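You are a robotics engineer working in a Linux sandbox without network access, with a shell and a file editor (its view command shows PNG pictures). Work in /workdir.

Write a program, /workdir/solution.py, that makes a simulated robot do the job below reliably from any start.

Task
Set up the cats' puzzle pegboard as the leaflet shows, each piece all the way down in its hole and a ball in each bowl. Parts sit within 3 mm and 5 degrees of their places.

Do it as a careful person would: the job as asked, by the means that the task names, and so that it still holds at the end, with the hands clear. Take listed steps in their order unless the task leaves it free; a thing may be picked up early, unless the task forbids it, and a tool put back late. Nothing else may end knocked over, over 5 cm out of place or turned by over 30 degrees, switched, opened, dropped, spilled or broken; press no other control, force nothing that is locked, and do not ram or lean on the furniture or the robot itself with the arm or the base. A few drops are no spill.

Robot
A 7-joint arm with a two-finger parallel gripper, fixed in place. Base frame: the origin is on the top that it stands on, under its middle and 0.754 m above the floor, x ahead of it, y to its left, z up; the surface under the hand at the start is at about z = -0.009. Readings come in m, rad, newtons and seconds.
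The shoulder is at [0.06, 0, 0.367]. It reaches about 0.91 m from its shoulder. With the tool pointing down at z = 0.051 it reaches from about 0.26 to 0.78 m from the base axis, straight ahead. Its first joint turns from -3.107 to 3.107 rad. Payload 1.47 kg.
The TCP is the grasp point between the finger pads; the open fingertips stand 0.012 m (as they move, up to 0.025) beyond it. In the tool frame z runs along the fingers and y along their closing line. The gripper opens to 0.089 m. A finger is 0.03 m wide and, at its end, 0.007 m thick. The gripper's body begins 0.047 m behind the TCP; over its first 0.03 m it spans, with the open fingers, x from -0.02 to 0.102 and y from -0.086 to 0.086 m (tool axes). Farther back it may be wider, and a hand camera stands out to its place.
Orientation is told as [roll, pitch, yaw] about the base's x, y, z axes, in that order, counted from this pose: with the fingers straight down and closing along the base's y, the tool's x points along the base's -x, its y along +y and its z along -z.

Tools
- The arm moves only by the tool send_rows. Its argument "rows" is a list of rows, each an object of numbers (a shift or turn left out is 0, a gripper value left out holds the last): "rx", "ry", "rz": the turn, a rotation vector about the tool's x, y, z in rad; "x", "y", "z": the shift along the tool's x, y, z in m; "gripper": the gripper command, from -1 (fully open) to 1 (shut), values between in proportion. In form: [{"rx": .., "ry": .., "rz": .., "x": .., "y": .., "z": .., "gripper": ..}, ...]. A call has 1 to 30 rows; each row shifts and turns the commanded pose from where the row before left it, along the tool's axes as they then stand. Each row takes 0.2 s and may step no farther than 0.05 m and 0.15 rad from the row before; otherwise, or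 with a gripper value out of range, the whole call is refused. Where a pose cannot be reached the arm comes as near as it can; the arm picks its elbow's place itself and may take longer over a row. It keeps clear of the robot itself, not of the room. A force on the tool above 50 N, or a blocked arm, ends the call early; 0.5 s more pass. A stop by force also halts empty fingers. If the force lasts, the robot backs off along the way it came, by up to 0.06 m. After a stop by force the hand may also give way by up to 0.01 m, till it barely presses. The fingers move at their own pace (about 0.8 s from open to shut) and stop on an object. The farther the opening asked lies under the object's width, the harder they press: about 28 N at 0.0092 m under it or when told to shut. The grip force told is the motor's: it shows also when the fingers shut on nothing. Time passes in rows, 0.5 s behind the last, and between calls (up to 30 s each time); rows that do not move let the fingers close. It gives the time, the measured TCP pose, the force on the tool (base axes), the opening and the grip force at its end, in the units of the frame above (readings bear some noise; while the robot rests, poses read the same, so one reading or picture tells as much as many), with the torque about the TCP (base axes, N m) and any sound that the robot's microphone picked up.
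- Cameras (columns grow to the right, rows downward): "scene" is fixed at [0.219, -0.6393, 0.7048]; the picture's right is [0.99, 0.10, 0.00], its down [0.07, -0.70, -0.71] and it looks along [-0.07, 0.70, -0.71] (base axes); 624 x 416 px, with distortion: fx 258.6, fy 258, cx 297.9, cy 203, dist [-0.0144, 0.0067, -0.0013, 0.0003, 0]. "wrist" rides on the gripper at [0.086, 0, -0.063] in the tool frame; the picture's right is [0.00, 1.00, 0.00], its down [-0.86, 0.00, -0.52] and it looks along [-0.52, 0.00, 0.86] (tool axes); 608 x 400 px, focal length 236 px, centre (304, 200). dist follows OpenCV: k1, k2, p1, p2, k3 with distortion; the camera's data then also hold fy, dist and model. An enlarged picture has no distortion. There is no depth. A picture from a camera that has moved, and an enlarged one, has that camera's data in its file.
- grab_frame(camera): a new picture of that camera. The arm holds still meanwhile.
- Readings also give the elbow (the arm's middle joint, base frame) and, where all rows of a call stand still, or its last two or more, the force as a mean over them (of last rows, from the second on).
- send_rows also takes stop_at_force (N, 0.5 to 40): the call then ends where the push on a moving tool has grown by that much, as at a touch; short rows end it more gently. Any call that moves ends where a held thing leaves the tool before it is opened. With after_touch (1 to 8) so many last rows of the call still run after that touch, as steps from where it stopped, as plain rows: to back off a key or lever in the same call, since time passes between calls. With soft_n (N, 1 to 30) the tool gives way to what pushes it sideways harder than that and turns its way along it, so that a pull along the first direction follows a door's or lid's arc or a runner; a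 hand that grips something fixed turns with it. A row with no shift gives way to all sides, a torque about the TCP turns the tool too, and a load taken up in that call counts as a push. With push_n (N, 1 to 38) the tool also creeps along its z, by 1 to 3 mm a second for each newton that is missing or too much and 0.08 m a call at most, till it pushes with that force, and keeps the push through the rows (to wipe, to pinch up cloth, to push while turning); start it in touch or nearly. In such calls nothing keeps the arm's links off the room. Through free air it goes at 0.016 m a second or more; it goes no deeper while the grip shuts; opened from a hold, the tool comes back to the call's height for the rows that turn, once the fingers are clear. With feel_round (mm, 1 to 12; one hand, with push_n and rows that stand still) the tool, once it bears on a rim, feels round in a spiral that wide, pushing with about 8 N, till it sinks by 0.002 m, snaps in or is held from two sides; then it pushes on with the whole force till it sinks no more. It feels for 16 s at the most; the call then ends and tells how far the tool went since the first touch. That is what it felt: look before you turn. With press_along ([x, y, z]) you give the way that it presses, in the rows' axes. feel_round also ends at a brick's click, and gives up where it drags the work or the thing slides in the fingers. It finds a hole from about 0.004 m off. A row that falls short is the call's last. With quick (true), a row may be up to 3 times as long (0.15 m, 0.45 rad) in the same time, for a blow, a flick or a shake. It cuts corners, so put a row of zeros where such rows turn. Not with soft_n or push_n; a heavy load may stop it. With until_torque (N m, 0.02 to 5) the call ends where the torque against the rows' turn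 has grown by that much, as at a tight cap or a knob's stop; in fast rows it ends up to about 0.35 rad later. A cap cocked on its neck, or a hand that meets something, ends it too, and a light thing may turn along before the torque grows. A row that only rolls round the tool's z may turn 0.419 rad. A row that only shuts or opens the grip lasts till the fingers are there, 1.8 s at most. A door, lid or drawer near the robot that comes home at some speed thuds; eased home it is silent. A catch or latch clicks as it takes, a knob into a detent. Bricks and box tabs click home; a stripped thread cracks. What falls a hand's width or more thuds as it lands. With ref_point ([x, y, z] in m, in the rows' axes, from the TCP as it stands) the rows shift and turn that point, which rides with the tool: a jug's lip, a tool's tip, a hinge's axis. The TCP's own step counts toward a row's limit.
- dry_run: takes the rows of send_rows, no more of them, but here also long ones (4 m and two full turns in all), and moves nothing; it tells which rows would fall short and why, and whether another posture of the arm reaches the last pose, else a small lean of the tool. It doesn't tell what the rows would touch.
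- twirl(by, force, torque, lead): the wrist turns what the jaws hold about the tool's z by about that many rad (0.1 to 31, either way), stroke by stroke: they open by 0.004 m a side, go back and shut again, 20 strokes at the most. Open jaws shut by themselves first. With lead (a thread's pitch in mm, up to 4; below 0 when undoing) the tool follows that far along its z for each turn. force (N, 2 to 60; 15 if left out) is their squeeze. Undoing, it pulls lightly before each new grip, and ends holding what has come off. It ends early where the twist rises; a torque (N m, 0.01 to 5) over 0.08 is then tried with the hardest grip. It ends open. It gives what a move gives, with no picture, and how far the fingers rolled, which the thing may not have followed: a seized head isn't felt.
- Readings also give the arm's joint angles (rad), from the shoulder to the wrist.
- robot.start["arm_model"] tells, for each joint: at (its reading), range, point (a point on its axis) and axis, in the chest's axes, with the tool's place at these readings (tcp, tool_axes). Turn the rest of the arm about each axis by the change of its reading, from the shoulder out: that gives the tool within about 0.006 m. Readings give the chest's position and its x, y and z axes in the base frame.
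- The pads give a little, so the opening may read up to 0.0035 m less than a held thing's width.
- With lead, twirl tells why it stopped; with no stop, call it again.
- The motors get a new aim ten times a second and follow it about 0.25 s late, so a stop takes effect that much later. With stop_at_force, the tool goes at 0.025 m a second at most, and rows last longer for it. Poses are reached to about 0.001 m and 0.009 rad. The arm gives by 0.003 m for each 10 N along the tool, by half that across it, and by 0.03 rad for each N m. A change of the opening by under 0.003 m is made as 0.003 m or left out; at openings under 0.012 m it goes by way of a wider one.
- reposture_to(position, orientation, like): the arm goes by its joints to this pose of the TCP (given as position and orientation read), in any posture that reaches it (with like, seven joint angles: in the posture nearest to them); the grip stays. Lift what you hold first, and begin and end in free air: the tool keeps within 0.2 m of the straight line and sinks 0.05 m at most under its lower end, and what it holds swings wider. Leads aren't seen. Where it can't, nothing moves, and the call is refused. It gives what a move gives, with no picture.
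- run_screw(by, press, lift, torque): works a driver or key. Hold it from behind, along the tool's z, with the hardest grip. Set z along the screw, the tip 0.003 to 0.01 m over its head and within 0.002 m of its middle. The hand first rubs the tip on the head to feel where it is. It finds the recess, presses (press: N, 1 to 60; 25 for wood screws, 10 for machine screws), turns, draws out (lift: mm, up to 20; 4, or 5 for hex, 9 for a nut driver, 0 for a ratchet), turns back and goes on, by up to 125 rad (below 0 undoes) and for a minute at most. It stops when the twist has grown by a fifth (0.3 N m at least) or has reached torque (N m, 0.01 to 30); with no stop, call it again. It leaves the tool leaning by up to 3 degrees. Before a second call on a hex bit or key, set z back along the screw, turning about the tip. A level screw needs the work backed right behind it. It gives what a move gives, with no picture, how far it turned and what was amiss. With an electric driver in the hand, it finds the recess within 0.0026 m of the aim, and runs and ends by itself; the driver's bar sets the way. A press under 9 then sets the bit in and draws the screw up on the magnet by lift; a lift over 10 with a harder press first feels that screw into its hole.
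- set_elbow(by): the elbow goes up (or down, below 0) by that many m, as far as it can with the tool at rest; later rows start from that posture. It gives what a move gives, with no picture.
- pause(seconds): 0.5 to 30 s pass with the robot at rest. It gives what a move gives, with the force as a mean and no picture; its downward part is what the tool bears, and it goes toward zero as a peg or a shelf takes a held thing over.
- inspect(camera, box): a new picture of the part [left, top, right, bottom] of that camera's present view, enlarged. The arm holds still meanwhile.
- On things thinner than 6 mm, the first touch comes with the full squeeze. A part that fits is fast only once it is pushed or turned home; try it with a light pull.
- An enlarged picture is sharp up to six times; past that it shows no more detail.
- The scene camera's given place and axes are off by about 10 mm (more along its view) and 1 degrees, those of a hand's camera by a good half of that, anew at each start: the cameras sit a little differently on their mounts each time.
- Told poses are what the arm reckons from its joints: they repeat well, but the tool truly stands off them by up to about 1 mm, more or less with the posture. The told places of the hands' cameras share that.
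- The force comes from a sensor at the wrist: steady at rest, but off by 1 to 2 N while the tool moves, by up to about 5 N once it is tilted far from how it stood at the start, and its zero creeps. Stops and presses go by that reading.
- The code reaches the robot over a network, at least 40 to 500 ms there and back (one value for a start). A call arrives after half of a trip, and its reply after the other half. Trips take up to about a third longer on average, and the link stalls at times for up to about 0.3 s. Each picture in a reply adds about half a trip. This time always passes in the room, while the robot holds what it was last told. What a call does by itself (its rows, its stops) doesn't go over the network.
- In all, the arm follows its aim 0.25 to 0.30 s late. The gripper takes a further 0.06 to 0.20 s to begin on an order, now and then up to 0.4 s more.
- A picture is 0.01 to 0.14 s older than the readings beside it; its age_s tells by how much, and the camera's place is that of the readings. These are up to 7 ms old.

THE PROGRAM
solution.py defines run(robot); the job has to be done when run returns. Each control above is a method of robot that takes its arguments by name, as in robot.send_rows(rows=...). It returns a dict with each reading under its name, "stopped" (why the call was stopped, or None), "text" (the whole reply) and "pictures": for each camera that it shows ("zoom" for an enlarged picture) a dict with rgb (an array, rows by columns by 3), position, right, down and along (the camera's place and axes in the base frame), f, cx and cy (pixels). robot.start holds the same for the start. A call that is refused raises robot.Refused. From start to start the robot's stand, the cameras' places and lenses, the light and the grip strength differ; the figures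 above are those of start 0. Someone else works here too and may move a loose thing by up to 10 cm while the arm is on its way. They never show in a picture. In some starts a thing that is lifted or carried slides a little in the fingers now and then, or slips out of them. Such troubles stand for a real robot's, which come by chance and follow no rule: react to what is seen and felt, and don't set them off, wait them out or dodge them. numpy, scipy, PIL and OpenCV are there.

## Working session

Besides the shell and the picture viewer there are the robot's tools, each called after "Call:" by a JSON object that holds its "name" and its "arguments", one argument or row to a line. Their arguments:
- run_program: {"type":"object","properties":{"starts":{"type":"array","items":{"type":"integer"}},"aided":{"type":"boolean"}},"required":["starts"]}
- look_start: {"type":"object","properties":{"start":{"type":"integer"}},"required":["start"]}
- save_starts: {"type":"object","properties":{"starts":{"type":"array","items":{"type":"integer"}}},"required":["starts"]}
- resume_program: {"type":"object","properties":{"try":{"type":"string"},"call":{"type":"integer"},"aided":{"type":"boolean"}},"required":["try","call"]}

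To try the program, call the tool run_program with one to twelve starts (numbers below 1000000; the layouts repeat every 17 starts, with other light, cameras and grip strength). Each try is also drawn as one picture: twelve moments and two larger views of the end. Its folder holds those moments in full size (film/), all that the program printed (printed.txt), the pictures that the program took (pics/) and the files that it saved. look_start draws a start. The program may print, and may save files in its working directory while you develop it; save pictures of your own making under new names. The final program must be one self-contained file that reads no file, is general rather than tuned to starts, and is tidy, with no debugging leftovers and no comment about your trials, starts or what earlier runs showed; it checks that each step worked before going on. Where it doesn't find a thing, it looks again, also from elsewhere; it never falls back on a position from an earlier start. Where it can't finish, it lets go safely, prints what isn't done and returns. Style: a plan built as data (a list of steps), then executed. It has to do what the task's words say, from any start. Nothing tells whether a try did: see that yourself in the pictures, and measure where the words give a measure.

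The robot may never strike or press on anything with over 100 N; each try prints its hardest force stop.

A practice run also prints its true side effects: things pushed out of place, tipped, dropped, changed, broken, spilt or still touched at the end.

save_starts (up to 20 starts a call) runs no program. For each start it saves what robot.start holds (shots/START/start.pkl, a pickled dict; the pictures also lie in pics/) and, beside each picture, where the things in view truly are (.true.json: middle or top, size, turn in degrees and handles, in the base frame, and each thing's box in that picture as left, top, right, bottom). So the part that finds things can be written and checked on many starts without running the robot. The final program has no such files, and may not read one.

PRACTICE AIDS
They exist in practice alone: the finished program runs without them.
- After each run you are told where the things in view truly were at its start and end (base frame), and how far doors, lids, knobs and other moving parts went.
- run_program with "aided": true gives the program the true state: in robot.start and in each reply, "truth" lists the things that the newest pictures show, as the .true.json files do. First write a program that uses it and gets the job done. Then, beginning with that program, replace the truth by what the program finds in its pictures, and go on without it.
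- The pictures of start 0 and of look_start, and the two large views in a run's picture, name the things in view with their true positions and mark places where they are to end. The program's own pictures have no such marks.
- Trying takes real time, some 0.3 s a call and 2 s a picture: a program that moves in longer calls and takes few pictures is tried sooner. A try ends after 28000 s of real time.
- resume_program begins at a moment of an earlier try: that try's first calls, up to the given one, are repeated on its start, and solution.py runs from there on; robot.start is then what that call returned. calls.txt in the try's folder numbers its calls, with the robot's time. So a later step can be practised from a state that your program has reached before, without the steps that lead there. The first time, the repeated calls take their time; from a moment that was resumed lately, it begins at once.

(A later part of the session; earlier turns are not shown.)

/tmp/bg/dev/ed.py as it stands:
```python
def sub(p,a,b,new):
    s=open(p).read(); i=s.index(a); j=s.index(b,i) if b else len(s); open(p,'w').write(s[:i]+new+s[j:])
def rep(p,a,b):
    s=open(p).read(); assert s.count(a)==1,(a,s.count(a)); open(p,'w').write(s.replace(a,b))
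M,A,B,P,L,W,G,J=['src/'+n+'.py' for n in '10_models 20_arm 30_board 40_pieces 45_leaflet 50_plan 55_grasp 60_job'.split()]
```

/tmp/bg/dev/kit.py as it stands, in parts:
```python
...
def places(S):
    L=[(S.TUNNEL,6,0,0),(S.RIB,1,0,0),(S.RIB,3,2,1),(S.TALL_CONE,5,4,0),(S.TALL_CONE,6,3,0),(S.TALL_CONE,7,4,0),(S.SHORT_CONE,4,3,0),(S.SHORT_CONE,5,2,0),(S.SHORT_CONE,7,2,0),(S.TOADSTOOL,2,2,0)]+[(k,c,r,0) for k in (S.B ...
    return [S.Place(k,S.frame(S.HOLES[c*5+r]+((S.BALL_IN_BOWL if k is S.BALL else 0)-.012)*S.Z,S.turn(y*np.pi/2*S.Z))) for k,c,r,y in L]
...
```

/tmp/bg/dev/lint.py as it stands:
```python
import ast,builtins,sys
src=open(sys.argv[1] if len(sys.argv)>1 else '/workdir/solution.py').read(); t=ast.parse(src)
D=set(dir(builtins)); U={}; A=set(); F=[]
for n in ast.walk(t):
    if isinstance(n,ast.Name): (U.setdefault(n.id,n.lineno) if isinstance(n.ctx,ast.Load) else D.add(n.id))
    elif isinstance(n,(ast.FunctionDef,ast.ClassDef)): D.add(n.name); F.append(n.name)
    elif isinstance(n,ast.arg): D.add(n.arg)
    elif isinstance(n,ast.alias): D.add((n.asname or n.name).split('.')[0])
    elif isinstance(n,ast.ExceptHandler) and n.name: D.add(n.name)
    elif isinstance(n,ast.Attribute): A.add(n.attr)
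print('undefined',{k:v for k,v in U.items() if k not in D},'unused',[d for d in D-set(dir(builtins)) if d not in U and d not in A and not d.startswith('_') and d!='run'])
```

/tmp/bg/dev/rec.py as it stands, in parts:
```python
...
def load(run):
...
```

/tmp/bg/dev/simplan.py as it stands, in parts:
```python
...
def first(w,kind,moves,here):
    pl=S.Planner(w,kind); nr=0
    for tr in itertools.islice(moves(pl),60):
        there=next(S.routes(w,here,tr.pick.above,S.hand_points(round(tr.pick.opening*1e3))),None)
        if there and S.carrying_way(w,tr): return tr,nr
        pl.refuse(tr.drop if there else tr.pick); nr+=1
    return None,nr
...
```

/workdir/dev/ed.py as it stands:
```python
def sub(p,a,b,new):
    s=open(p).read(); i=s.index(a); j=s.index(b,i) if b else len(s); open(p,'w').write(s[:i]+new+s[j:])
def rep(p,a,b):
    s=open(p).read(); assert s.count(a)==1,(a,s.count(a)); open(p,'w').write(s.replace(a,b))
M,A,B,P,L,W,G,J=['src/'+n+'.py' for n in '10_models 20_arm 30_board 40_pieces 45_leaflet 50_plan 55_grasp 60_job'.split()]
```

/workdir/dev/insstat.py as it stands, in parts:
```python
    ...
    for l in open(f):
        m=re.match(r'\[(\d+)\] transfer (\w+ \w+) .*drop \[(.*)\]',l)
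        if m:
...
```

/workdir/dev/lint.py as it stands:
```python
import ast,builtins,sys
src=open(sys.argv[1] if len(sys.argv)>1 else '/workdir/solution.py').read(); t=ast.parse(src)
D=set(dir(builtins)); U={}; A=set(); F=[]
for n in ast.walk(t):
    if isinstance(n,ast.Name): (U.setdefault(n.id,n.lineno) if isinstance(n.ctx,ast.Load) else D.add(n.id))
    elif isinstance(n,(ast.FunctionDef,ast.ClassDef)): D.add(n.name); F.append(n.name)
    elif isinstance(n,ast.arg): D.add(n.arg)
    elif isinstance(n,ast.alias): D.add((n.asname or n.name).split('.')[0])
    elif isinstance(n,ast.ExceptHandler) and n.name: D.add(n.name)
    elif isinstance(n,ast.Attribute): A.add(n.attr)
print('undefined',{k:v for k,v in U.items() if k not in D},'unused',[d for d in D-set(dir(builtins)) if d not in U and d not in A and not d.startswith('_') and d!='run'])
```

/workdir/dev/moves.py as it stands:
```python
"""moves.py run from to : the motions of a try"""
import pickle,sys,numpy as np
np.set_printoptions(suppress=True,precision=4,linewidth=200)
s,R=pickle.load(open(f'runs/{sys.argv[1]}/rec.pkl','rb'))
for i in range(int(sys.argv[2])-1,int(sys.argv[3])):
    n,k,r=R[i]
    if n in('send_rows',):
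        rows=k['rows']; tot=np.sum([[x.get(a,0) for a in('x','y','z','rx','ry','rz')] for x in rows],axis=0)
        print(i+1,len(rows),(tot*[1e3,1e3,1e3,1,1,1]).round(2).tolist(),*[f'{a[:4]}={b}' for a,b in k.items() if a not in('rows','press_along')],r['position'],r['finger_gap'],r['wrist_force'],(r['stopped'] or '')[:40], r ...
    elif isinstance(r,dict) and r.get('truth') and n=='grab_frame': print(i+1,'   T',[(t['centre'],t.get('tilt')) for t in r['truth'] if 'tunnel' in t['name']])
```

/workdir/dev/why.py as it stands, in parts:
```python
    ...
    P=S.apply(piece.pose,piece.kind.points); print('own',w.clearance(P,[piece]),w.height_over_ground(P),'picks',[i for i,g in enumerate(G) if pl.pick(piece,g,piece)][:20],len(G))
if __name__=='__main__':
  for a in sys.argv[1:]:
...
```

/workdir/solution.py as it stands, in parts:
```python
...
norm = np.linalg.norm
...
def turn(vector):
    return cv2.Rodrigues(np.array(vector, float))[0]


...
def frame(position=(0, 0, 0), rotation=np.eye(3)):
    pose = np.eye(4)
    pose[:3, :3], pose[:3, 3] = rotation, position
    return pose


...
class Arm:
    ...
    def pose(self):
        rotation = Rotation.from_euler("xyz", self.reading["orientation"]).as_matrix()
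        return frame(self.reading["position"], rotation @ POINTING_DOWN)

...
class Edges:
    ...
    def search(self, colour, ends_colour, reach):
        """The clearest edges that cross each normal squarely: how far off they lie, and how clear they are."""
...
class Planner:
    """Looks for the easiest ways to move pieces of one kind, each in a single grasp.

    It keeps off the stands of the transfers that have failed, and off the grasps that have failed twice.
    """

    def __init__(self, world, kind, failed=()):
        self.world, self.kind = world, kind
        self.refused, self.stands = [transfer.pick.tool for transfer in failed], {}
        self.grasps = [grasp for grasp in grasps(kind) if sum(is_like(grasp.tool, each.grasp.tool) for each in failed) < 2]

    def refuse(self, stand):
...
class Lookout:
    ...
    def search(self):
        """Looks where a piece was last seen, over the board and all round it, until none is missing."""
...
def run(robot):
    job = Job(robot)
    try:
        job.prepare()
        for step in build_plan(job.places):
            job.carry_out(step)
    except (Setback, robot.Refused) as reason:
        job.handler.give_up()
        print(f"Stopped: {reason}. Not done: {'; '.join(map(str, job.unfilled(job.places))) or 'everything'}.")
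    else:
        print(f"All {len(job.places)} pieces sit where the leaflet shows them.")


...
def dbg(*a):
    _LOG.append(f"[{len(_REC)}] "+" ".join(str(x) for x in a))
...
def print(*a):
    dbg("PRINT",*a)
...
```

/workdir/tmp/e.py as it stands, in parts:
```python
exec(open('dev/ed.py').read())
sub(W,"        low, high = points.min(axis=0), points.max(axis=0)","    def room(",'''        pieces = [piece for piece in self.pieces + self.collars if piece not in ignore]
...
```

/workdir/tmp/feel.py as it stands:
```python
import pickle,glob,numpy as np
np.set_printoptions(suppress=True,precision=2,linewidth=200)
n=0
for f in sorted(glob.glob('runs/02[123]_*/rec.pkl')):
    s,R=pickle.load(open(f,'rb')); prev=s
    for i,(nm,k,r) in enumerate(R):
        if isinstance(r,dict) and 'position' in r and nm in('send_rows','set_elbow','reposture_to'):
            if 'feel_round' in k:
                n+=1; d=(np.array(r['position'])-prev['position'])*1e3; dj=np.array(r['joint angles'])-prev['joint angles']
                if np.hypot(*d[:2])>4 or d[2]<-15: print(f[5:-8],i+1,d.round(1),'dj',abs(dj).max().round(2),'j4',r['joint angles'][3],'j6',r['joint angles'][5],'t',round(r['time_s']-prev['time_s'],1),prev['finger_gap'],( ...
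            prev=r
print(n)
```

```bash
cd /workdir && for s in 0 2 6 10 12 13 14 15; do echo "== $s: $(grep -E "found arched|measure arched|PRINT|short" runs/024_start$s/log.txt | grep -v "dry\|>>" | sed -E 's/^\[([0-9]+)\] (measure|found).* tilt (.*)/\2:\3/; s/^\[([0-9]+)\] PRINT.*/P\1/; s/^\[([0-9]+)\] short ([0-9.]+).*/S\1:\2/; s/measure/m/' | tr '\n' ' ')"; done; python dev/moves.py 024_start6 86 95 j; python dev/moves.py 024_start15 80 90 j; sed -i 's/02\[123\]/02[45]/' tmp/feel.py; python tmp/feel.py
```

```text
== 0: m:0/0 P55 found:90/90 m:90/90 m:91/90 m:90/90 m:35/36 m:36/36 m:0/0 P145 
== 2: m:0/0 P56 found:1/0 m:0/0 m:0/0 P108 
== 6: m:0/0 P59 found:13/13 m:13/13 S93:66.2 P95 found:82/82 m:82/82 m:35/36 m:36/36 m:0/0 P163 
== 10: m:0/0 P101 found:0/0 m:0/0 m:0/0 P131 
== 12: m:0/0 P101 found:73/74 m:74/74 m:46/45 m:45/45 m:0/0 m:0/0 m:0/0 P213 
== 13: m:0/0 P71 found:90/90 m:90/90 m:35/36 m:36/36 m:0/0 P140 
== 14: m:0/0 P80 found:29/30 m:30/30 m:0/0 m:0/0 m:0/0 P176 
== 15: m:0/0 P57 found:51/51 m:51/51 P90 found:90/90 m:90/90 m:90/90 m:89/90 m:35/36 m:36/36 S208:16.9 S210:9.9 S230:5.9 m:0/0 P240 
86 17 [-9.55, 24.88, 27.73, 0.32, 0.12, 1.59] [0.1166, -0.3497, 0.1167] 0.0559 [0.2, 0.3, -0.3]  [-1.34, 0.197, -0.15, 2.484, 0.354, 0.695, -0.518]
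87    T [([0.127, -0.339, 0.029], 13)]
89 12 [5.88, 6.37, 54.12, -0.01, -0.02, -0.01] stop=7 [0.1215, -0.345, 0.0613] 0.0559 [0.0, 0.1, 0.2]  [-1.34, 0.37, -0.106, 2.468, 0.442, 0.553, -0.583]
90 4 [0.0, 0.0, 0.0, 0.0, 0.0, 0.0] [0.1215, -0.3451, 0.0614] 0.0396 [-0.1, 0.0, 0.3]  [-1.34, 0.37, -0.108, 2.468, 0.442, 0.553, -0.583]
91 5 [-2.96, -3.94, -17.31, 0.0, 0.0, 0.0] stop=15 [0.1215, -0.3451, 0.0799] 0.0396 [0.0, 0.3, -0.7]  [-1.325, 0.307, -0.129, 2.48, 0.407, 0.6, -0.552]
93 19 [-150.31, 17.07, 21.39, -0.05, 0.08, 0.89] [0.1303, -0.2408, 0.1098] 0.0281 [0.1, 0.1, -0.4] stopped in row 12: the held thing left t [-1.201, -0.08, -0.161, 2.889, 0.295, 0.499, 0.182]
94 4 [0.0, 0.0, 0.0, 0.0, 0.0, 0.0] [0.1305, -0.2409, 0.1099] 0.048 [0.1, -0.1, -0.5]  [-1.201, -0.08, -0.161, 2.889, 0.295, 0.501, 0.18]
95 4 [-4.0, -1.49, -40.0, 0.0, 0.0, 0.0] [0.128, -0.2441, 0.15] 0.048 [0.1, 0.3, -0.4]  [-1.243, -0.251, -0.161, 2.875, 0.173, 0.677, 0.274]
81 4 [0.0, 0.0, 0.0, 0.0, 0.0, 0.0] [0.1308, -0.2658, 0.1536] 0.046 [0.1, 0.1, 0.3]  [-0.433, -0.435, -0.949, 2.883, -0.787, 0.67, -1.021]
83 30 [22.96, 12.51, -10.28, 0.39, -0.58, -2.85] [0.1455, -0.2314, 0.1426] 0.046 [1.0, 0.5, 0.1]  [-0.103, -0.017, -0.309, 3.04, -1.482, 1.068, -2.248]
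84 1 [-6.73, 11.2, 7.37, -0.0, 0.0, 0.0] [0.1458, -0.2317, 0.1277] 0.046 [0.8, 0.3, 0.1]  [-0.101, 0.098, -0.305, 3.005, -1.513, 1.03, -2.164]
85    T [([0.12, -0.271, 0.037], 51)]
87 15 [-31.21, 51.74, 33.63, 0.01, 0.01, 0.0] stop=7 [0.1455, -0.2316, 0.059] 0.046 [1.0, 0.4, 0.1]  [-0.106, 0.546, -0.248, 2.831, -1.609, 0.927, -1.855]
88 4 [0.0, 0.0, 0.0, 0.0, 0.0, 0.0] [0.1453, -0.2319, 0.0576] 0.0276 [0.6, 0.2, 0.0] stopped in row 4: the held thing left th [-0.105, 0.555, -0.248, 2.827, -1.611, 0.929, -1.845]
89 4 [0.0, 0.0, 0.0, 0.0, 0.0, 0.0] [0.1453, -0.2319, 0.0576] 0.0476 [0.8, 0.4, 0.2]  [-0.105, 0.555, -0.248, 2.829, -1.613, 0.929, -1.843]
90 6 [31.47, -52.33, -33.67, 0.0, 0.0, 0.0] [0.145, -0.2312, 0.1269] 0.0476 [0.8, 0.3, -0.1]  [-0.091, 0.113, -0.304, 3.004, -1.511, 1.033, -2.147]
024_start10 121 [ -1.6   1.1 -16. ] dj 0.4 j4 3.023 j6 -0.056 t 18.1 0.04 
024_start12 196 [-5.8  5.8 -8.5] dj 0.55 j4 3.025 j6 0.307 t 6.8 0.04 stopped in row 3: it sank and bears agai
024_start15 200 [-1.   3.9 -2.1] dj 0.02 j4 3.051 j6 0.449 t 12.5 0.04 
13
```

```bash
cd /workdir && ls dev runs/024_start0 && cat src/30_board.py src/40_pieces.py
```

```text
dev:
base.py
cal0.py
call.py
colset.py
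colstat.py
drift.py
drops.py
e1.py
e10.py
e11.py
e12.py
e13.py
e2.py
e3.py
e4.py
e5.py
e6.py
e7.py
e8.py
e9.py
ed.py
find_show.py
find_test.py
hand_set.py
hand_test.py
insstat.py
kit.py
lint.py
model_fit.py
moves.py
multi.py
rec.py
show.py
simcase.py
simdrop.py
simplan.py
tail.py
tl.py
viz.py
why.py

runs/024_start0:
calls.txt
film
film.png
log.txt
pics
printed.txt
rec.pkl
solution.py
# ---------------------------------------------------------------- pictures

class View:
    """A picture with its camera. The correction is the camera's true place relative to the told one."""

    def __init__(self, picture, correction=np.zeros(6), tool=None, gap=None, white=None):
        self.rgb = np.ascontiguousarray(picture["rgb"])
        self.f = picture["f"]
        self.centre = np.array([picture["cx"], picture["cy"]]) - 0.5
        if np.any(picture.get("dist", 0)):
            lens = np.array([[self.f, 0, self.centre[0]], [0, picture["fy"], self.centre[1]], [0, 0, 1]])
            self.rgb = cv2.undistort(self.rgb, lens, np.array(picture["dist"], float), None, self.matrix)
        axes = np.column_stack([picture[name] for name in ("right", "down", "along")])
        self.told = frame(picture["position"], Rotation.from_matrix(axes).as_matrix())
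        self.pose = nudged(self.told, correction)
        self.shape = self.rgb.shape[:2]
        self.tool, self.gap, self.white = tool, gap, white
        self.tints = {}

    @property
    def matrix(self):
        return np.array([[self.f, 0, self.centre[0]], [0, self.f, self.centre[1]], [0, 0, 1]])

    def project(self, points, pose=None):
        pose = self.pose if pose is None else pose
        seen = (points - pose[:3, 3]) @ pose[:3, :3]
        return seen[..., :2] / np.maximum(seen[..., 2:], 0.005) * self.f + self.centre

    def on_level(self, pixels, z):
        """Where the rays through these pixels come down to a height."""
        pixels = np.reshape(pixels, (-1, 2))
        rays = np.c_[(pixels - self.centre) / self.f, np.ones(len(pixels))] @ self.pose[:3, :3].T
        return self.pose[:3, 3] + rays * (z - self.pose[2, 3]) / np.minimum(rays[:, 2:], -1e-3)

    def contains(self, pixels, border=0):
        return np.all((pixels >= border) & (pixels <= np.array(self.shape[::-1]) - 1 - border), axis=-1)

    def colours_at(self, points):
        return sample(self.rgb.astype(np.float32), self.project(points))

    def scale_at(self, point):
        """Pixels per metre."""
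        return self.f / max((point - self.pose[:3, 3]) @ self.pose[:3, 2], 0.02)

    @cached_property
    def hue_and_saturation(self):
        balanced = cv2.GaussianBlur((self.rgb / self.white).astype(np.float32), (0, 0), 0.8)
        hue, saturation, value = cv2.split(cv2.cvtColor(balanced, cv2.COLOR_RGB2HSV))
        return hue, saturation * value / (value + 0.02)

    @cached_property
    def slopes(self):
        """Products of the gradients (xx, xy, yy) of light and of colour, in units of what the picture's grain gives."""
        image = cv2.GaussianBlur(np.sqrt(self.rgb.astype(np.float32) + 10), (0, 0), 0.9)
        layers = []
        for layer in (image, 16 * image / image.mean(axis=2, keepdims=True)):
            dx, dy = (cv2.Sobel(layer, -1, *order) for order in ((1, 0), (0, 1)))
            xx, xy, yy = (np.sum(a * b, axis=2) for a, b in ((dx, dx), (dx, dy), (dy, dy)))
            layers.append(np.dstack([xx, xy, yy]) / (np.percentile(xx + yy, 30) + 0.02))
        return np.dstack(layers)

    def tint(self, colour):
        """How well each pixel suits a colour, from 0 to 1."""
        if colour not in self.tints:
            hue, saturation = self.hue_and_saturation
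            expected = colour.hue + colour.drift * np.clip((saturation - 0.55) / 0.1, 0, 1)
            in_hue = 1 - abs((hue - expected + 180) % 360 - 180) / colour.tolerance
            in_saturation = np.minimum(saturation - colour.palest, colour.deepest - saturation)
            self.tints[colour] = np.clip(0.5 + np.minimum(2 * in_hue, 8 * in_saturation), 0, 1)
        return self.tints[colour]

    def filled(self, colour):
        """The patches of a colour, with the glints and shadows inside them closed."""
        patches = cv2.morphologyEx(np.uint8(self.tint(colour) > 0.5), cv2.MORPH_CLOSE, disc(2))
        contours = cv2.findContours(patches, cv2.RETR_EXTERNAL, cv2.CHAIN_APPROX_SIMPLE)[0]
        return cv2.drawContours(patches, contours, -1, 1, -1).astype(np.float32)

    def mask(self, parts, pose=np.eye(4), grow=0):
        """The pixels that convex parts at this pose cover."""
        mask = np.zeros(self.shape, np.uint8)
        for part in parts:
            points = apply(pose, part)
            if ((points - self.pose[:3, 3]) @ self.pose[:3, 2]).max() > 0.01:
                hull = cv2.convexHull(np.clip(self.project(points), -8000, 8000).astype(np.float32))
                cv2.fillConvexPoly(mask, np.round(hull * 4).astype(np.int32), 1, shift=2)
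        return grown(mask, grow)


def sample(image, pixels):
    flat = np.clip(pixels, -9, 9999).reshape(-1, 2).T[::-1]
    layers = [map_coordinates(layer, flat, order=1, mode="nearest", output=np.float32)
              for layer in np.atleast_3d(image).transpose(2, 0, 1)]
    return np.stack(layers, axis=-1).reshape(pixels.shape[:-1] + image.shape[2:])


def disc(radius):
    return cv2.getStructuringElement(cv2.MORPH_ELLIPSE, (2 * int(radius) + 1,) * 2)


def grown(mask, radius):
    return cv2.dilate(mask.astype(np.uint8), disc(radius)) > 0


def dark_spots(rgb, radius):
    """Middles of dark spots on a bright ground, up to about this radius in pixels."""
    grey = cv2.GaussianBlur(rgb[..., 1].astype(np.float32), (0, 0), 0.6)
    ground = cv2.morphologyEx(grey, cv2.MORPH_CLOSE, disc(radius))
    dark = (grey < 0.72 * ground) & (ground > 0.45 * np.percentile(grey, 98))
    _, _, stats, middles = cv2.connectedComponentsWithStats(dark.astype(np.uint8))
    width, height, area = stats[1:, 2:].T
    return middles[1:][(area >= 3) & (np.maximum(width, height) < 3 * radius) & (area > 0.4 * width * height)]


# ---------------------------------------------------------------- the board

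def find_board(view, level):
    """Looks for the grid of holes at about this height; gives the board's pose and the holes seen."""
    spots = view.on_level(dark_spots(view.rgb, 2 + 0.009 * view.f / (view.pose[2, 3] - level)), level)[:, :2]
    spots = spots[norm(spots, axis=1) < 1.1]
    best, most = None, 0
    for spot in spots:
        offsets = spots - spot
        neighbours = offsets[abs(norm(offsets, axis=1) - PITCH) < 0.15 * PITCH]
        heading = np.exp(4j * np.arctan2(neighbours[:, 1], neighbours[:, 0])).sum()
        if abs(heading) < 2.7:
            continue
        cells = offsets @ turn(np.angle(heading) / 4 * Z)[:2, :2] / norm(neighbours, axis=1).mean()
        for extent in (2.5, 4.5, 7.5, 7.5):
            on_grid = (norm(cells - np.round(cells), axis=1) < 0.17) & (abs(cells).max(axis=1) < extent)
            terms = np.c_[offsets, np.ones(len(spots))]
            cells = terms @ np.linalg.lstsq(terms[on_grid], np.round(cells[on_grid]), rcond=None)[0]
        if on_grid.sum() <= most:
            continue
        for grid in (np.round(cells[on_grid]), np.round(cells[on_grid]) @ [[0, 1], [-1, 0]]):
            for corner in itertools.product(range(1 - COLUMNS, 1), range(1 - ROWS, 1)):
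                inside = np.all((grid >= corner) & (grid < np.add(corner, (COLUMNS, ROWS))), axis=1)
                count = len(np.unique(grid[inside] @ (ROWS, 1)))
                if count > most:
                    most, best = count, ((grid[inside] - corner - (3.5, 2)) * PITCH, spots[on_grid][inside])
    if most < 14:
        return None, 0
    model, seen = (points @ (1, 1j) for points in best)
    yaw = np.angle(np.sum((seen - seen.mean()) * np.conj(model - model.mean())))
    middle = seen.mean() - model.mean() * np.exp(1j * yaw)

    def purple(pose):
        band = box(np.linspace(-0.16, 0.16, 40), STRIPE_Y + np.linspace(-0.05, 0.01, 13), [0])
        _, green, blue = view.colours_at(apply(pose, band)).T / board_colour(view, pose)[:, None]
        return np.sum((blue > 1.35 * green) & (blue > 0.25))

    return max((frame((middle.real, middle.imag, level), turn(a * Z)) for a in (yaw, yaw + np.pi)), key=purple), most


def board_colour(view, board):
    points = apply(board, HOLES + (PITCH / 2, PITCH / 2, 0))
    return np.maximum(np.median(view.colours_at(points[view.contains(view.project(points))]), axis=0), 1)


def measure_holes(view, board, tolerance):
    """Finds the rims of open holes near where they should be; gives their numbers and middles in pixels."""
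    light = cv2.GaussianBlur((view.rgb.astype(np.float32) / 255).mean(axis=2) ** 1.5, (0, 0), 0.6)
    radius = 2 + 0.008 * view.f / max(view.pose[2, 3] - board[2, 3], 0.035)
    spots = view.on_level(dark_spots(view.rgb, radius), board[2, 3])
    angles, radii = np.arange(32) * np.pi / 16, np.arange(0.0025, 0.008, 0.0001)
    spokes = np.c_[np.cos(angles), np.sin(angles), np.zeros(32)]
    numbers, pixels = [], []
    for number, hole in enumerate(apply(board, HOLES) if len(spots) else []):
        middle = spots[np.argmin(norm(spots - hole, axis=1))].copy()
        if norm(middle - hole) > tolerance:
            continue
        for _ in range(3):
            rays = view.project(middle + spokes[:, None] * radii[:, None])
            rise = np.maximum(np.diff(sample(light, rays), axis=1), 0)
            weight = np.maximum(rise - 0.5 * rise.max(axis=1, keepdims=True), 0) + 1e-9
            rim = weight @ (radii[1:] + radii[:-1]) / 2 / weight.sum(axis=1)
            circle = np.linalg.lstsq(spokes + Z, rim, rcond=None)[0]
            middle[:2] += circle[:2]
        if view.contains(rays).all() and np.std((spokes + Z) @ circle - rim) < 0.0003 and 0.004 < circle[2] < 0.006:
            numbers.append(number)
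            pixels.append(view.project(middle))
    return np.array(numbers, int), np.reshape(pixels, (-1, 2))


def calibrate(views, board, correction):
    """Fits the hand camera's place and the board's pose to the holes in several views."""
    def board_at(x):
        return frame(x[6:9], turn(x[9] * Z))

    def errors(x):
        misses = [view.project(apply(board_at(x), HOLES[numbers]), nudged(view.told, x)) - pixels
                  for view, (numbers, pixels) in zip(views, holes)]
        return np.r_[np.vstack(misses).ravel(), x[:3] / 0.01, x[3:6] / 0.02]

    x = np.r_[correction, board[:3, 3], np.arctan2(board[1, 0], board[0, 0])]
    for tolerance in (0.019, 0.004):
        for view in views:
            view.pose = nudged(view.told, x)
        holes = [measure_holes(view, board_at(x), tolerance) for view in views]
        x = least_squares(errors, x, x_scale=0.01, loss="soft_l1", f_scale=0.5).x
    for view in views:
        view.pose = nudged(view.told, x)
    dbg("calibrate", x.round(4), [len(n) for n, _ in holes], np.std(errors(x)).round(3))  #DBG
    return board_at(x), x[:6]


def board_as_seen(view, board):
    """The board's pose as it appears from this posture, which takes out the arm's own small errors."""
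    numbers, pixels = measure_holes(view, board, 0.012)

    def errors(x):
        misses = view.project(apply(nudged(board, x), HOLES[numbers])) - pixels
        return np.r_[misses.ravel() / 0.3, x / (0.001, 0.001, 0.0005, 0.002, 0.002, 0.004)]

    dbg("holes", len(numbers)) if len(numbers) < 5 else 0  #DBG
    return nudged(board, least_squares(errors, np.zeros(6), x_scale=0.001, loss="soft_l1").x) if len(numbers) > 2 else board


def board_anew(view, board):
    """The board's pose in a view of all of it: as it was, unless a shifted or a quite new one fits clearly more holes."""
    seen = board_as_seen(view, board)
    slid = frame((*seen[:2, 3], board[2, 3]), turn(np.arctan2(seen[1, 0], seen[0, 0]) * Z))
    poses = [pose for pose in (board, slid, find_board(view, board[2, 3])[0]) if pose is not None]
    return poses[np.argmax([len(measure_holes(view, pose, 0.0025)[0]) - 2.5 * doubt for doubt, pose in enumerate(poses)])]


# ---------------------------------------------------------------- seeing the pieces

def behind(eye, points, solids):
    """Which points are hidden from the eye by these solids, each a pose and the faces of its convex parts."""
    nearer = points + 0.0015 * (eye - points) / norm(eye - points, axis=1, keepdims=True)
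    covered = np.zeros(len(points), bool)
    for pose, parts in solids:
        start, ends = apply(inverse(pose), eye), apply(inverse(pose), nearer)
        for planes in parts:
            covered |= pierced(planes, start, ends)
    return covered


def hidden(view, points, others):
    """Which points lie behind the fingers, the robot's stand or other pieces."""
    eye, middle = view.pose[:3, 3], points.mean(axis=0)
    spread = norm(points - middle, axis=1).max()
    solids = [(other.pose, other.kind.planes) for other in others
              if norm(np.cross(other.middle - eye, unit(middle - eye))) < other.kind.size + spread and not other.holds(middle)]
    robot = [(np.eye(4), [faces(box(*zip(PLATE_LOW, PLATE_HIGH)))]), (view.tool, finger_faces(round(view.gap / MM)))]
    return behind(eye, points, solids + robot)


def marks_along(view, line, pose, spacing):
    """Points of a line (in the piece's frame) evenly spaced in the picture, each with its normal there."""
    sides = np.diff(view.project(apply(pose, line)), axis=0)
    along = np.r_[0, np.cumsum(norm(sides, axis=1))]
    marks = np.arange(spacing / 2, min(along[-1], 3000), spacing)
    sides = sides[np.searchsorted(along, marks) - 1]
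    return np.c_[np.transpose([np.interp(marks, along, axis) for axis in line.T]),
                 sides[:, ::-1] * (1, -1) / norm(sides, axis=1, keepdims=True)]


def model_edges(view, kind, pose):
    """Points on a piece's outline and creases, their normals in the picture, and which of them end its colour."""
    spacing = max(1.5, 0.0012 * view.scale_at(apply(pose, kind.middle)))

    def inside(marks, parts, aside):
        pixels = view.project(apply(pose, marks[:, :3])) + np.multiply.outer(aside, marks[:, 3:])
        return sample(view.mask(parts, pose).astype(np.float32), pixels).min(axis=0) > 0.3

    def outline(parts, whole):
        rings = [part[cv2.convexHull(np.float32(view.project(apply(pose, part))), returnPoints=False).ravel()] for part in parts]
        marks = np.vstack([np.zeros((0, 5))] + [marks_along(view, np.r_[line, line[:1]], pose, spacing) for line in rings])
        return marks[~inside(marks, whole, [2])]

    painted, unpainted = outline(kind.painted, kind.painted), outline(kind.parts[len(kind.painted):], kind.parts)
    creases = np.vstack([np.zeros((0, 5))] + [marks_along(view, line, pose, spacing) for line in kind.creases])
    creases = creases[inside(creases, kind.parts, [-3, 3])]
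    creases = creases[~behind(view.pose[:3, 3], apply(pose, creases[:, :3]), [(pose, kind.planes)])]
    marks = np.vstack([painted, unpainted, creases])
    return marks[:, :3], marks[:, 3:], np.arange(len(marks)) < len(painted)


class Edges:
    """The visible edge points of a piece at a pose, each with the edges that the picture shows within reach of it."""

    def __init__(self, view, kind, pose, others, reach):
        self.view, self.scale = view, view.scale_at(apply(pose, kind.middle))
        points, normals, ends_colour = model_edges(view, kind, pose)
        pixels = view.project(apply(pose, points))
        shown = view.contains(pixels, 4)
        if shown.any():
            shown &= ~hidden(view, apply(pose, points), others)
        self.shown = shown.sum() / max(len(shown), 1)
        self.points, self.normals, self.pixels = points[shown], normals[shown], pixels[shown]
        self.offsets, self.clearness = self.search(kind.colour, ends_colour[shown], max(6, round(reach * self.scale)))

    def search(self, colour, ends_colour, reach):
        """The clearest edges that cross each normal squarely: how far off they lie, and how clear they are."""
        steps = np.arange(-reach - 3, reach + 4)
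        lines = self.pixels[:, None] + steps[:, None] * self.normals[:, None]
        xx, xy, yy = sample(self.view.slopes, lines).reshape(-1, len(steps), 2, 3).transpose(3, 2, 0, 1)
        nx, ny = self.normals.T[..., None]
        across = np.maximum(xx * nx ** 2 + 2 * xy * nx * ny + yy * ny ** 2, 1e-6)
        square = np.maximum(across - 3 * (xx + yy - across), 0)[..., 3:-3]
        before, here, after = np.log([across[..., 2:-4], across[..., 3:-3], across[..., 4:-2]])
        offsets = np.hstack(steps[3:-3] + np.clip((after - before) / np.maximum(4 * here - 2 * (before + after), 1e-6), -1, 1))
        tint = sample(self.view.tint(colour), lines)
        suits = np.where(ends_colour[:, None], 0.6 + 0.4 * (tint[:, :-6] - tint[:, 6:]), 0.6)
        clearness = np.hstack((here > before) * (here >= after) * square / (square + 15) * suits * [[[1.0]], [[0.5]]])
        best = np.argsort(-clearness * (1 - 0.3 * abs(offsets) / reach), axis=1)[:, :8]
        return np.take_along_axis(offsets, best, axis=1) / self.scale, np.take_along_axis(clearness, best, axis=1)

    def travel(self, pose):
        """How far each point goes along its normal when the piece takes this pose."""
        return np.sum((self.view.project(apply(pose, self.points)) - self.pixels) * self.normals, axis=1) / self.scale


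def fit_outline(views, kind, pose, slack, others=(), about=None, reach=0.008):
    """Moves a piece onto its edges in the views. Slack is its play along and round the axes of `about`.

    Many guesses are drawn to the edges side by side, under a blur that shrinks; the best one is kept.
    """
    about = frame(apply(pose, kind.middle)) if about is None else about
    slack = np.array(slack, float)

    def moved(x):
        return nudged(about, x * slack) @ inverse(about) @ pose

    x = np.zeros(6)
    for search, scatter in ((reach, 0.8), (reach / 2, 0.3), (0.0015, 0.05)):
        edges = [Edges(view, kind, moved(x), others, search) for view in views]
        offsets, clearness = np.vstack([each.offsets for each in edges]), np.vstack([each.clearness for each in edges])
        slope = np.vstack([np.transpose([each.travel(moved(x + 1e-3 * step)) / 1e-3 for step in np.eye(6)]) for each in edges])
        finest = max(0.00025, 0.6 / max(each.scale for each in edges))
        guesses = scatter * np.random.default_rng(0).normal(size=(24, 6)) * np.linspace(0, 1.5, 24)[:, None]
        for blur in np.geomspace(max(search / 5, finest), finest, 16):
            votes = clearness * np.exp(-0.5 * ((offsets - (guesses @ slope.T)[..., None]) / blur) ** 2)
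            support = votes.sum(axis=2)
            scores = np.log1p(support / 0.15).sum(axis=1) - 2 * np.sum((x + guesses) ** 2, axis=1)
            weights = support / (support + 0.15) / (2 * blur) ** 2
            aims = np.sum(votes * offsets, axis=2) / (support + 1e-12)
            stiffness = slope.T * weights[:, None] @ slope + np.eye(6)
            guesses = np.linalg.solve(stiffness, (weights * aims @ slope - x)[..., None])[..., 0]
        x = x + guesses[np.argmax(scores)]
    return moved(x)


def agreement(view, kind, pose, others=()):
    """The share of a piece's visible edges that the picture confirms, and the share that is visible."""
    edges = Edges(view, kind, pose, others, 0.001)
    confirmed = (edges.clearness > 0.15) & (abs(edges.offsets) < max(0.0005, 1.0 / edges.scale))
    return confirmed.any(axis=1).sum() / max(len(confirmed), 8), edges.shown


def cover(view, kind, pose, others=()):
    """The share of a piece's visible body that has its colour, and the share that is visible."""
    points = apply(pose, kind.core)
    pixels = view.project(points)
    shown = view.contains(pixels) & ~hidden(view, points, others)
    return sample(view.filled(kind.colour), pixels[shown]).sum() / max(shown.sum(), 1), shown.mean()


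def best_overlap(view, kind, evidence, pixel, poses):
    """Slides a piece, lying in each of these poses, over the evidence near a pixel.

    Gives the best few poses, then others that differ clearly from them.
    """
    found = []
    for pose in poses:
        middle = apply(pose, kind.middle)
        aim = view.on_level(pixel, middle[2])[0]
        mask = view.mask(kind.painted, shifted(pose, aim - middle))
        x, y, width, height = cv2.boundingRect(mask.astype(np.uint8))
        if width * height > 12:
            rim = int(kind.size * view.scale_at(aim)) + 2
            around = np.pad(evidence, rim)[y:y + height + 2 * rim, x:x + width + 2 * rim]
            scores = cv2.matchTemplate(around, np.float32(mask[y:y + height, x:x + width]), cv2.TM_CCORR)
            _, score, _, corner = cv2.minMaxLoc(scores)
            found.append((score, shifted(pose, view.on_level(pixel + corner - rim, middle[2])[0] - middle)))
    best = []
    for _, pose in sorted(found, key=score_of, reverse=True):
        if len(best) < 4 or all(apart(pose, other)[1] > 0.4 for other in best):
            best.append(pose)
    return best


def quality(view, kind, pose, others):
    """How sure it is that such a piece lies there, from 0 to 1."""
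    match, shown = agreement(view, kind, pose, others)
    return match * min(1, cover(view, kind, pose, others)[0] / 0.7) * min(1, shown / 0.6)


def refit(views, kind, pose, world):
    """Fits a resting piece in close views, from a rough pose."""
    slack = [0.006] * 3 + [0.15 * bool(kind.pegs)] * 2 + [0.15 * kind.is_long]
    return fit_outline(views, kind, pose, slack, world.solids(), about=pose @ frame(kind.middle))


def held_piece(close, kind, expected, others):
    """The pose of the piece between the fingers, in which it may have slid or turned."""
    closing = abs(close.tool[:3, 1] @ expected[:3, :3])
    slack = np.r_[0.004 - 0.003 * closing, (0.01 + 0.14 * closing + 0.09 * Z * (kind is RIB)) * bool(kind.pegs)]
    pads = close.tool @ frame(0.012 * Z)
    best = 0.6, expected
    for scope, angle in [(1, 0)] + [(2, angle) for angle in (0, 0.25, -0.25, 0.5, -0.5, 0.75, -0.75)]:
        guess = pads @ frame(rotation=turn(angle * Y)) @ inverse(pads) @ expected
        pose = fit_outline([close], kind, guess, scope * slack, others, guess @ frame(kind.middle), scope * 0.008)
        match, _ = agreement(close, kind, pose, others)
        dbg("sight", (apply(inverse(expected) @ pose, kind.middle) - kind.middle).round(4) / MM, np.degrees(turn_vector((inverse(expected) @ pose)[:3, :3])).round(1), round(match, 2), versus_truth(kind, pose))  #DBG
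        best = max(best, (match, pose), key=score_of)
        if match > 0.8:
            break
    return best[1]


def unexplained(view, kind, world):
    """A map of a kind's colour where no known piece accounts for it, and the pixels amid its patches."""
    evidence = 2 * view.filled(kind.colour) - 1
    for other in world.pieces:
        covered = view.mask(other.kind.painted, other.pose, grow=0.002 * view.scale_at(other.middle) * (other.kind is kind))
        evidence[covered] = 0 if other.kind is kind else np.maximum(evidence[covered], -0.3)
    evidence[view.mask(finger_parts(view.gap), view.tool, grow=2)] = 0
    _, _, stats, middles = cv2.connectedComponentsWithStats(np.uint8(evidence > 0))
    patches = []
    for area, pixel in zip(stats[1:, 4], middles[1:]):
        spot = view.on_level(pixel, world.mat + 0.02)[0]
        if 0.15 < area / (kind.size * view.scale_at(spot)) ** 2 < 12 and world.is_open_table(spot, view.pose[:3, 3]):
            patches.append(pixel)
    return evidence, sorted(patches, key=lambda pixel: norm(pixel - np.array(view.shape[::-1]) / 2))


def spun(pose, ground, count):
    return [frame(ground * Z, turn(2 * np.pi * k / count * Z)) @ pose for k in range(count)]


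def standing_piece(view, kind, world, evidence, pixel):
    """The pose of a piece that stands in its holder on the mat and explains a patch, or None."""
    standing = frame((BALL_RADIUS + MM) * Z * (kind is BALL))
    for pose in best_overlap(view, kind, evidence, pixel, spun(standing, world.mat, 36 if kind.is_long else 1))[:3]:
        pose = fit_outline([view], kind, pose, (0.005, 0.005, 0, 0, 0, 0.15 * kind.is_long), world.solids())
        if quality(view, kind, pose, world.solids()) > 0.8 and world.ground_under(pose[:3, 3]) == world.mat:
            return pose
    return None


def likely_poses(close, kind, world):
    """Poses in which a piece may explain the patch amid a close view, each after its quality, the best first."""
    evidence, patches = unexplained(close, kind, world)
    poses = []
    for pixel, attitude in itertools.product(patches[:1], kind.attitudes):
        ground = world.ground_under(close.on_level(pixel, world.mat + 0.03)[0])
        count = 24 if kind.is_long or abs(attitude[2, 2]) < 0.99 else 1
        poses += [refit([close], kind, pose, world)
                  for pose in best_overlap(close, kind, evidence, pixel, spun(attitude, ground, count))[:7]]
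    fits = sorted(((quality(close, kind, pose, world.solids()), pose) for pose in poses), key=score_of, reverse=True)
    dbg("any", kind.name, [(round(float(q), 2), round(float(p[2, 2]), 2)) for q, p in fits[:5]])  #DBG
    return [fit for fit in fits[:3] if score_of(fit) > 0.5]


def joint_fit(closes, kind, pose, world):
    """Fits a piece in views from several sides; gives its quality in each, the best first, and the pose."""
    pose, others = refit(closes, kind, pose, world), world.solids()
    trimmed = [fit_outline([close], kind, pose, (MM, MM, MM, 0, 0, 0), others, reach=0.003) for close in closes]
    return sorted((quality(close, kind, each, others) for close, each in zip(closes, trimmed)), reverse=True), pose
```

```bash
cd /workdir && cat src/45_leaflet.py; cat mk.sh; cat dev/kit.py; head -c 600 runs/024_start0/printed.txt
```

```text
# ---------------------------------------------------------------- the leaflet

BOARD_CORNERS = box(*zip(BOARD_LOW[:2], BOARD_HIGH[:2]), [0])[[0, 2, 3, 1]]


def drawn_at(corners, points):
    """Where points of the board lie in a drawing of it that has these corners."""
    mapping = cv2.getPerspectiveTransform(np.float32(BOARD_CORNERS[:, :2]), np.float32(corners))
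    flat = cv2.perspectiveTransform(np.reshape(points[..., :2], (1, -1, 2)), mapping)
    return flat.reshape(points.shape[:-1] + (2,))


def four_corners(contour):
    """The corners of a four-sided contour, from straight lines along its sides; None for other shapes."""
    hull = cv2.convexHull(contour, clockwise=True)
    rough = cv2.approxPolyDP(hull, 0.04 * cv2.arcLength(hull, True), True)[:, 0].astype(float)
    if len(rough) != 4 or cv2.contourArea(contour) < 0.85 * cv2.contourArea(hull):
        return None
    points, lines = contour[:, 0].astype(np.float32), []
    for a, b in zip(rough, np.roll(rough, -1, axis=0)):
        place = ((points - a) @ (1, 1j)) / ((b - a) @ (1, 1j))
        side = points[(abs(place.imag) < 0.07) & (abs(place.real - 0.5) < 0.42)]
        if len(side) < 5:
            return None
        dx, dy, x, y = cv2.fitLine(side, cv2.DIST_L1, 0, 0.01, 0.01).ravel()
        lines.append((dy, -dx, dx * y - dy * x))
    corners = np.cross(np.roll(lines, 1, axis=0), lines)
    return corners[:, :2] / corners[:, 2:] if abs(corners[:, 2]).min() > 0.2 else None


def board_drawings(view):
    """Corners of the tinted four-sided drawings that have a paw stripe, starting at the stripe's left end."""
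    stripe = box(np.linspace(-0.16, 0.16, 60), STRIPE_Y + np.array([-0.005, 0, 0.005]), [0])
    for palest in (0.18, 0.15, 0.21, 0.12, 0.24, 0.09, 0.27, 0.31):
        tinted = cv2.morphologyEx(np.uint8(view.hue_and_saturation[1] > palest), cv2.MORPH_OPEN, disc(1))
        for contour in cv2.findContours(tinted, cv2.RETR_LIST, cv2.CHAIN_APPROX_NONE)[0]:
            corners = four_corners(contour) if cv2.contourArea(contour) > 400 else None
            for k in range(0 if corners is None else 4):
                if sample(view.tint(PURPLE), drawn_at(np.roll(corners, k, axis=0), stripe)).mean() > 0.3:
                    yield np.roll(corners, k, axis=0)


def largest_drawings(view):
    """The corners of the different drawings of the board in a picture, the largest first."""
    different = []
    for corners in sorted(board_drawings(view), key=lambda corners: -cv2.contourArea(np.float32(corners))):
        if all(abs(corners - other).mean() > 10 for other in different):
            different.append(corners)
    return different


def printed_spots(view, board):
    """Pixels around which there is much colour with bright paper on all sides."""
    saturation, light = view.hue_and_saturation[1], np.minimum(view.rgb[..., 1] / view.white[1], 0.8)
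    paper = np.float32(light * (saturation < 0.2) * ~view.mask(BOARD.parts, board, grow=12))
    paper = cv2.morphologyEx(np.pad(paper, 30), cv2.MORPH_CLOSE, disc(28))[30:-30, 30:-30]
    ink = cv2.GaussianBlur(paper ** 3 * (saturation > 0.2) * (light > 0.15), (0, 0), 14)
    for _ in range(3):
        _, most, _, pixel = cv2.minMaxLoc(ink)
        if most > 0.02:
            yield np.array(pixel, float)
        cv2.circle(ink, pixel, 50, 0, -1)


@dataclass(eq=False)
class Place:
    """Where a piece belongs, in the board's frame."""
    kind: Kind
    pose: np.ndarray

    def __str__(self):
        column, row = divmod(np.argmin(norm(HOLES - self.pose[:3, 3], axis=1)), ROWS)
        return f"{self.kind.name} at column {column + 1}, row {row + 1}"


def seats(kind):
    """All places that the board has for a kind of piece."""
    level = BALL_IN_BOWL - PEG_LENGTH if kind is BALL else -PEG_LENGTH
    poses = [frame(hole + level * Z, turn(yaw * Z)) for hole in HOLES for yaw in (0, np.pi / 2)[:1 + kind.is_long]]
    return [Place(kind, pose) for pose in poses
            if all(np.all(abs(apply(pose, x * X)[:2]) < HOLES[-1, :2] + MM) for x in kind.pegs)]


def read_drawing(view, corners):
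    """The places that a plan view shows; None unless it has every kind, and each hole taken or plainly empty."""
    def ring(radius):
        return lathe([(radius / MM, 0)], sides=24)

    places = []
    for kind in KINDS:
        marks = np.vstack([ring(share * kind.high[0]) for share in ((0.7, 0.8) if kind is BOWL else (0.2, 0.5, 0.8))])
        if kind.is_long:
            marks = np.array([(x, rib_wave(x), 0) for x in np.linspace(-0.042, 0.042, 29)])
        shares = [(sample(view.tint(kind.colour), drawn_at(corners, apply(place.pose, marks))).mean(), place)
                  for place in seats(kind)]
        least = max(0.25, 0.8 * max(share for share, _ in shares)) if kind.is_long else 0.4
        places += [place for share, place in shares if share > least]
    for hole in HOLES:
        middle, around = (np.median(sample(view.rgb, drawn_at(corners, hole + ring(r)))) for r in (0.002, 0.009))
        covers = [place for place in places if place.kind is not BALL
                  and np.all(abs(apply(inverse(place.pose), hole)[:2]) < place.kind.high[:2])]
        if len(covers) > 1 or not covers and middle > 0.7 * around:
            return None
    return places if {place.kind for place in places} == set(KINDS) else None


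def drawing_pose(view, corners, correction):
    """Where the leaflet's plan view is, from its printed size."""
    _, rotation, position = cv2.solvePnP(PRINT_SCALE * BOARD_CORNERS, np.array(corners, float), view.matrix, None,
                                         flags=cv2.SOLVEPNP_IPPE)
    return nudged(view.told, correction) @ frame(position.ravel(), turn(rotation.ravel()))


#!/bin/sh
cd /workdir; cat src/*.py "$@" dev/tail.py > solution.py
def kit(S):
    return [(S.RIB,.28,.1),(S.RIB,-.28,.1),(S.TUNNEL,.28,.035)]+[(S.TALL_CONE,x,-.037) for x in(.22,.28,.34)]+[(S.SHORT_CONE,x,-.1) for x in(.22,.28,.34)]+[(S.BOWL,-.228,.03),(S.BOWL,-.304,-.015),(S.BOWL,-.38,.03),(S.TOADSTOOL,-.225,-.045)]+[(S.BALL,x,-.105) for x in(-.255,-.317,-.379)]
def leaflet(S,board): return board@S.frame((.1261,.2543,.039),S.turn(1.0675*S.X))
import json,glob,numpy as np
def board(S,n):
    T=[t for f in glob.glob(f'/workdir/shots/{n}/**/*.true.json',recursive=True) for t in (lambda j:j if isinstance(j,list) else j['things'])(json.load(open(f)))]
    T=list({str(t['centre']):t for t in T}.values()); A=[];B=[]
    for k in S.KINDS:
        m=[x+1j*y for kk,x,y in kit(S) if kk is k]; o=[t for t in T if t['name']==k.name]
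        if len(m)==len(o): A.append(np.mean(m)); B.append(np.mean([t['centre'][0]+1j*t['centre'][1] for t in o]))
    z=[t['foot_top_z'][0] for t in T if 'cone' in t['name'] or 'bowl' in t['name']][0]
    A=np.array(A);B=np.array(B); a=np.angle(np.sum((B-B.mean())*np.conj(A-A.mean()))); c=B.mean()-A.mean()*np.exp(1j*a)
    return S.frame((c.real,c.imag,z+.016),S.turn(a*S.Z))
def places(S):
    L=[(S.TUNNEL,6,0,0),(S.RIB,1,0,0),(S.RIB,3,2,1),(S.TALL_CONE,5,4,0),(S.TALL_CONE,6,3,0),(S.TALL_CONE,7,4,0),(S.SHORT_CONE,4,3,0),(S.SHORT_CONE,5,2,0),(S.SHORT_CONE,7,2,0),(S.TOADSTOOL,2,2,0)]+[(k,c,r,0) for k in (S.BOWL,S.BALL) for c,r in ((0,2),(0,4),(2,4))]
    return [S.Place(k,S.frame(S.HOLES[c*5+r]+((S.BALL_IN_BOWL if k is S.BALL else 0)-.012)*S.Z,S.turn(y*np.pi/2*S.Z))) for k,c,r,y in L]
def world(S,n):
    b=board(S,n); w=S.World(b,leaflet(S,b))
    for k,x,y in kit(S):
        p=S.Piece(k,b@S.frame((x,y,-.016 if k is not S.BALL else 0.0005))); w.pieces.append(p)
        w.collars+=[S.Piece(S.COLLAR,p.pose@S.frame(u*S.X)) for u in k.pegs]
    return w
[55] PRINT The arched tunnel: it is not in the fingers.
[145] PRINT end
```

```bash
cd /workdir && grep -l CRASH runs/*/log.txt; python - <<'E'
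exec(open('dev/ed.py').read())
rep(J,"    except (Setback, robot.Refused) as reason:\n","    except (Setback, robot.Refused, ValueError, cv2.error) as reason:\n        dbg('STOP', _tb.format_exc())  #DBG\n")
E
cat > dev/check.py <<'E'
"""check.py RUNPREFIX : end state of aided tries against the leaflet"""
import sys,glob,pickle,re,numpy as np
sys.path[:0]=['.','dev']
import solution as S, kit
def fit(T):
    A=[];B=[]
    for k in S.KINDS:
        m=[x+1j*y for kk,x,y in kit.kit(S) if kk is k]; o=[c for n,c in T if n==k.name]
        if len(m)==len(o): A.append(np.mean(m)); B.append(np.mean([c[0]+1j*c[1] for c in o]))
    A=np.array(A);B=np.array(B); a=np.angle(np.sum((B-B.mean())*np.conj(A-A.mean()))); c=B.mean()-A.mean()*np.exp(1j*a)
    return S.frame((c.real,c.imag,0),S.turn(a*S.Z)),np.degrees(a)
def judge(first,last):
    board,yaw=fit(first); bad=[]; worst=[0,0,0]
    for pl in kit.places(S):
        want=(board@pl.pose)[:3,3]; want[2]=np.median([c[2] for n,c in first if n==pl.kind.name])+(.019 if pl.kind is S.BALL else .0043)
        o=[(np.linalg.norm(np.array(c)-want),np.array(c)-want,y) for n,c,y in last if n==pl.kind.name]
        _,d,y=min(o,key=lambda t:t[0]) if o else (0,np.ones(3),0)
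        dy=abs((y-yaw-np.degrees(np.arctan2(pl.pose[1,0],pl.pose[0,0]))+90)%180-90)*pl.kind.is_long
        e=[np.hypot(*d[:2])*1e3,abs(d[2])*1e3,dy]
        if pl.kind is S.BALL: ok=e[0]<12 and e[1]<4
        else: ok=e[0]<3 and e[1]<1.3 and dy<5; worst=np.maximum(worst,e) if ok else worst
        if not ok: bad.append(f'{pl} {np.round(e,1)}')
    return ('OK ' if not bad else 'BAD')+f' worst xy/z/deg {np.round(worst,1)} '+'; '.join(bad[:3])
if __name__=='__main__':
  for run in sorted(glob.glob(f'runs/{sys.argv[1]}_*'),key=lambda r:int(r.split('start')[1])):
    start,calls=pickle.load(open(run+'/rec.pkl','rb')); log=open(run+'/log.txt').read()
    n0=int(re.search(r'\[(\d+)\] gripped',log)[1]); first=[]; last=[]
    for i,r in enumerate([start]+[c[2] for c in calls]):
        if isinstance(r,dict) and r.get('pictures') and r.get('truth'):
            for t in r['truth']:
                if i<n0 and all(n!=t['name'] or np.linalg.norm(np.subtract(c,t['centre']))>.01 for n,c in first): first.append((t['name'],t['centre']))
            last=[(t['name'],t['centre'],t.get('yaw',0)) for t in r['truth']]
    n=int(run.split('start')[1])
    print(n,f'L{n%17}',judge(first,last),'calls',len(calls),'setbacks',log.count('PRINT The'),'transfers',log.count('] transfer'),'short',log.count('] short'))
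E
python dev/check.py 015; ./mk.sh && python dev/lint.py
```

```text
runs/009_start6/log.txt
runs/012_start23/log.txt
runs/012_start40/log.txt
runs/013_start0/log.txt
runs/014_start0/log.txt
runs/017_start68/log.txt
1 L1 OK  worst xy/z/deg [1.2 0.7 0.4]  calls 415 setbacks 0 transfers 16 short 3
4 L4 OK  worst xy/z/deg [1.4 0.3 0. ]  calls 451 setbacks 1 transfers 17 short 2
7 L7 OK  worst xy/z/deg [1.6 0.3 0.7]  calls 546 setbacks 0 transfers 22 short 0
8 L8 OK  worst xy/z/deg [1.5 0.3 0.7]  calls 435 setbacks 0 transfers 16 short 2
10 L10 BAD worst xy/z/deg [1.2 0.7 0.2] tall cone at column 8, row 5 [56.3  0.7  0. ]; toadstool peg at column 3, row 3 [170.7   4.3   0. ]; paw bowl at column 1, row 3 [92.8  4.3  0. ] calls 467 setbacks 2 transfers 18 short 2
12 L12 OK  worst xy/z/deg [1.  0.3 0.1]  calls 436 setbacks 0 transfers 16 short 1
13 L13 OK  worst xy/z/deg [0.9 0.3 0.3]  calls 444 setbacks 1 transfers 17 short 0
14 L14 OK  worst xy/z/deg [1.2 0.3 0.1]  calls 425 setbacks 1 transfers 17 short 1
17 L0 BAD worst xy/z/deg [0 0 0] arched tunnel at column 7, row 1 [ 9.4 13.7  0.3]; wavy rib at column 2, row 1 [254.8   4.3   0.3]; wavy rib at column 4, row 3 [278.6   4.3  89.7] calls 102 setbacks 0 transfers 1 short 0
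49 L15 OK  worst xy/z/deg [1.5 0.7 0.6]  calls 426 setbacks 0 transfers 16 short 0
undefined {} unused []
```

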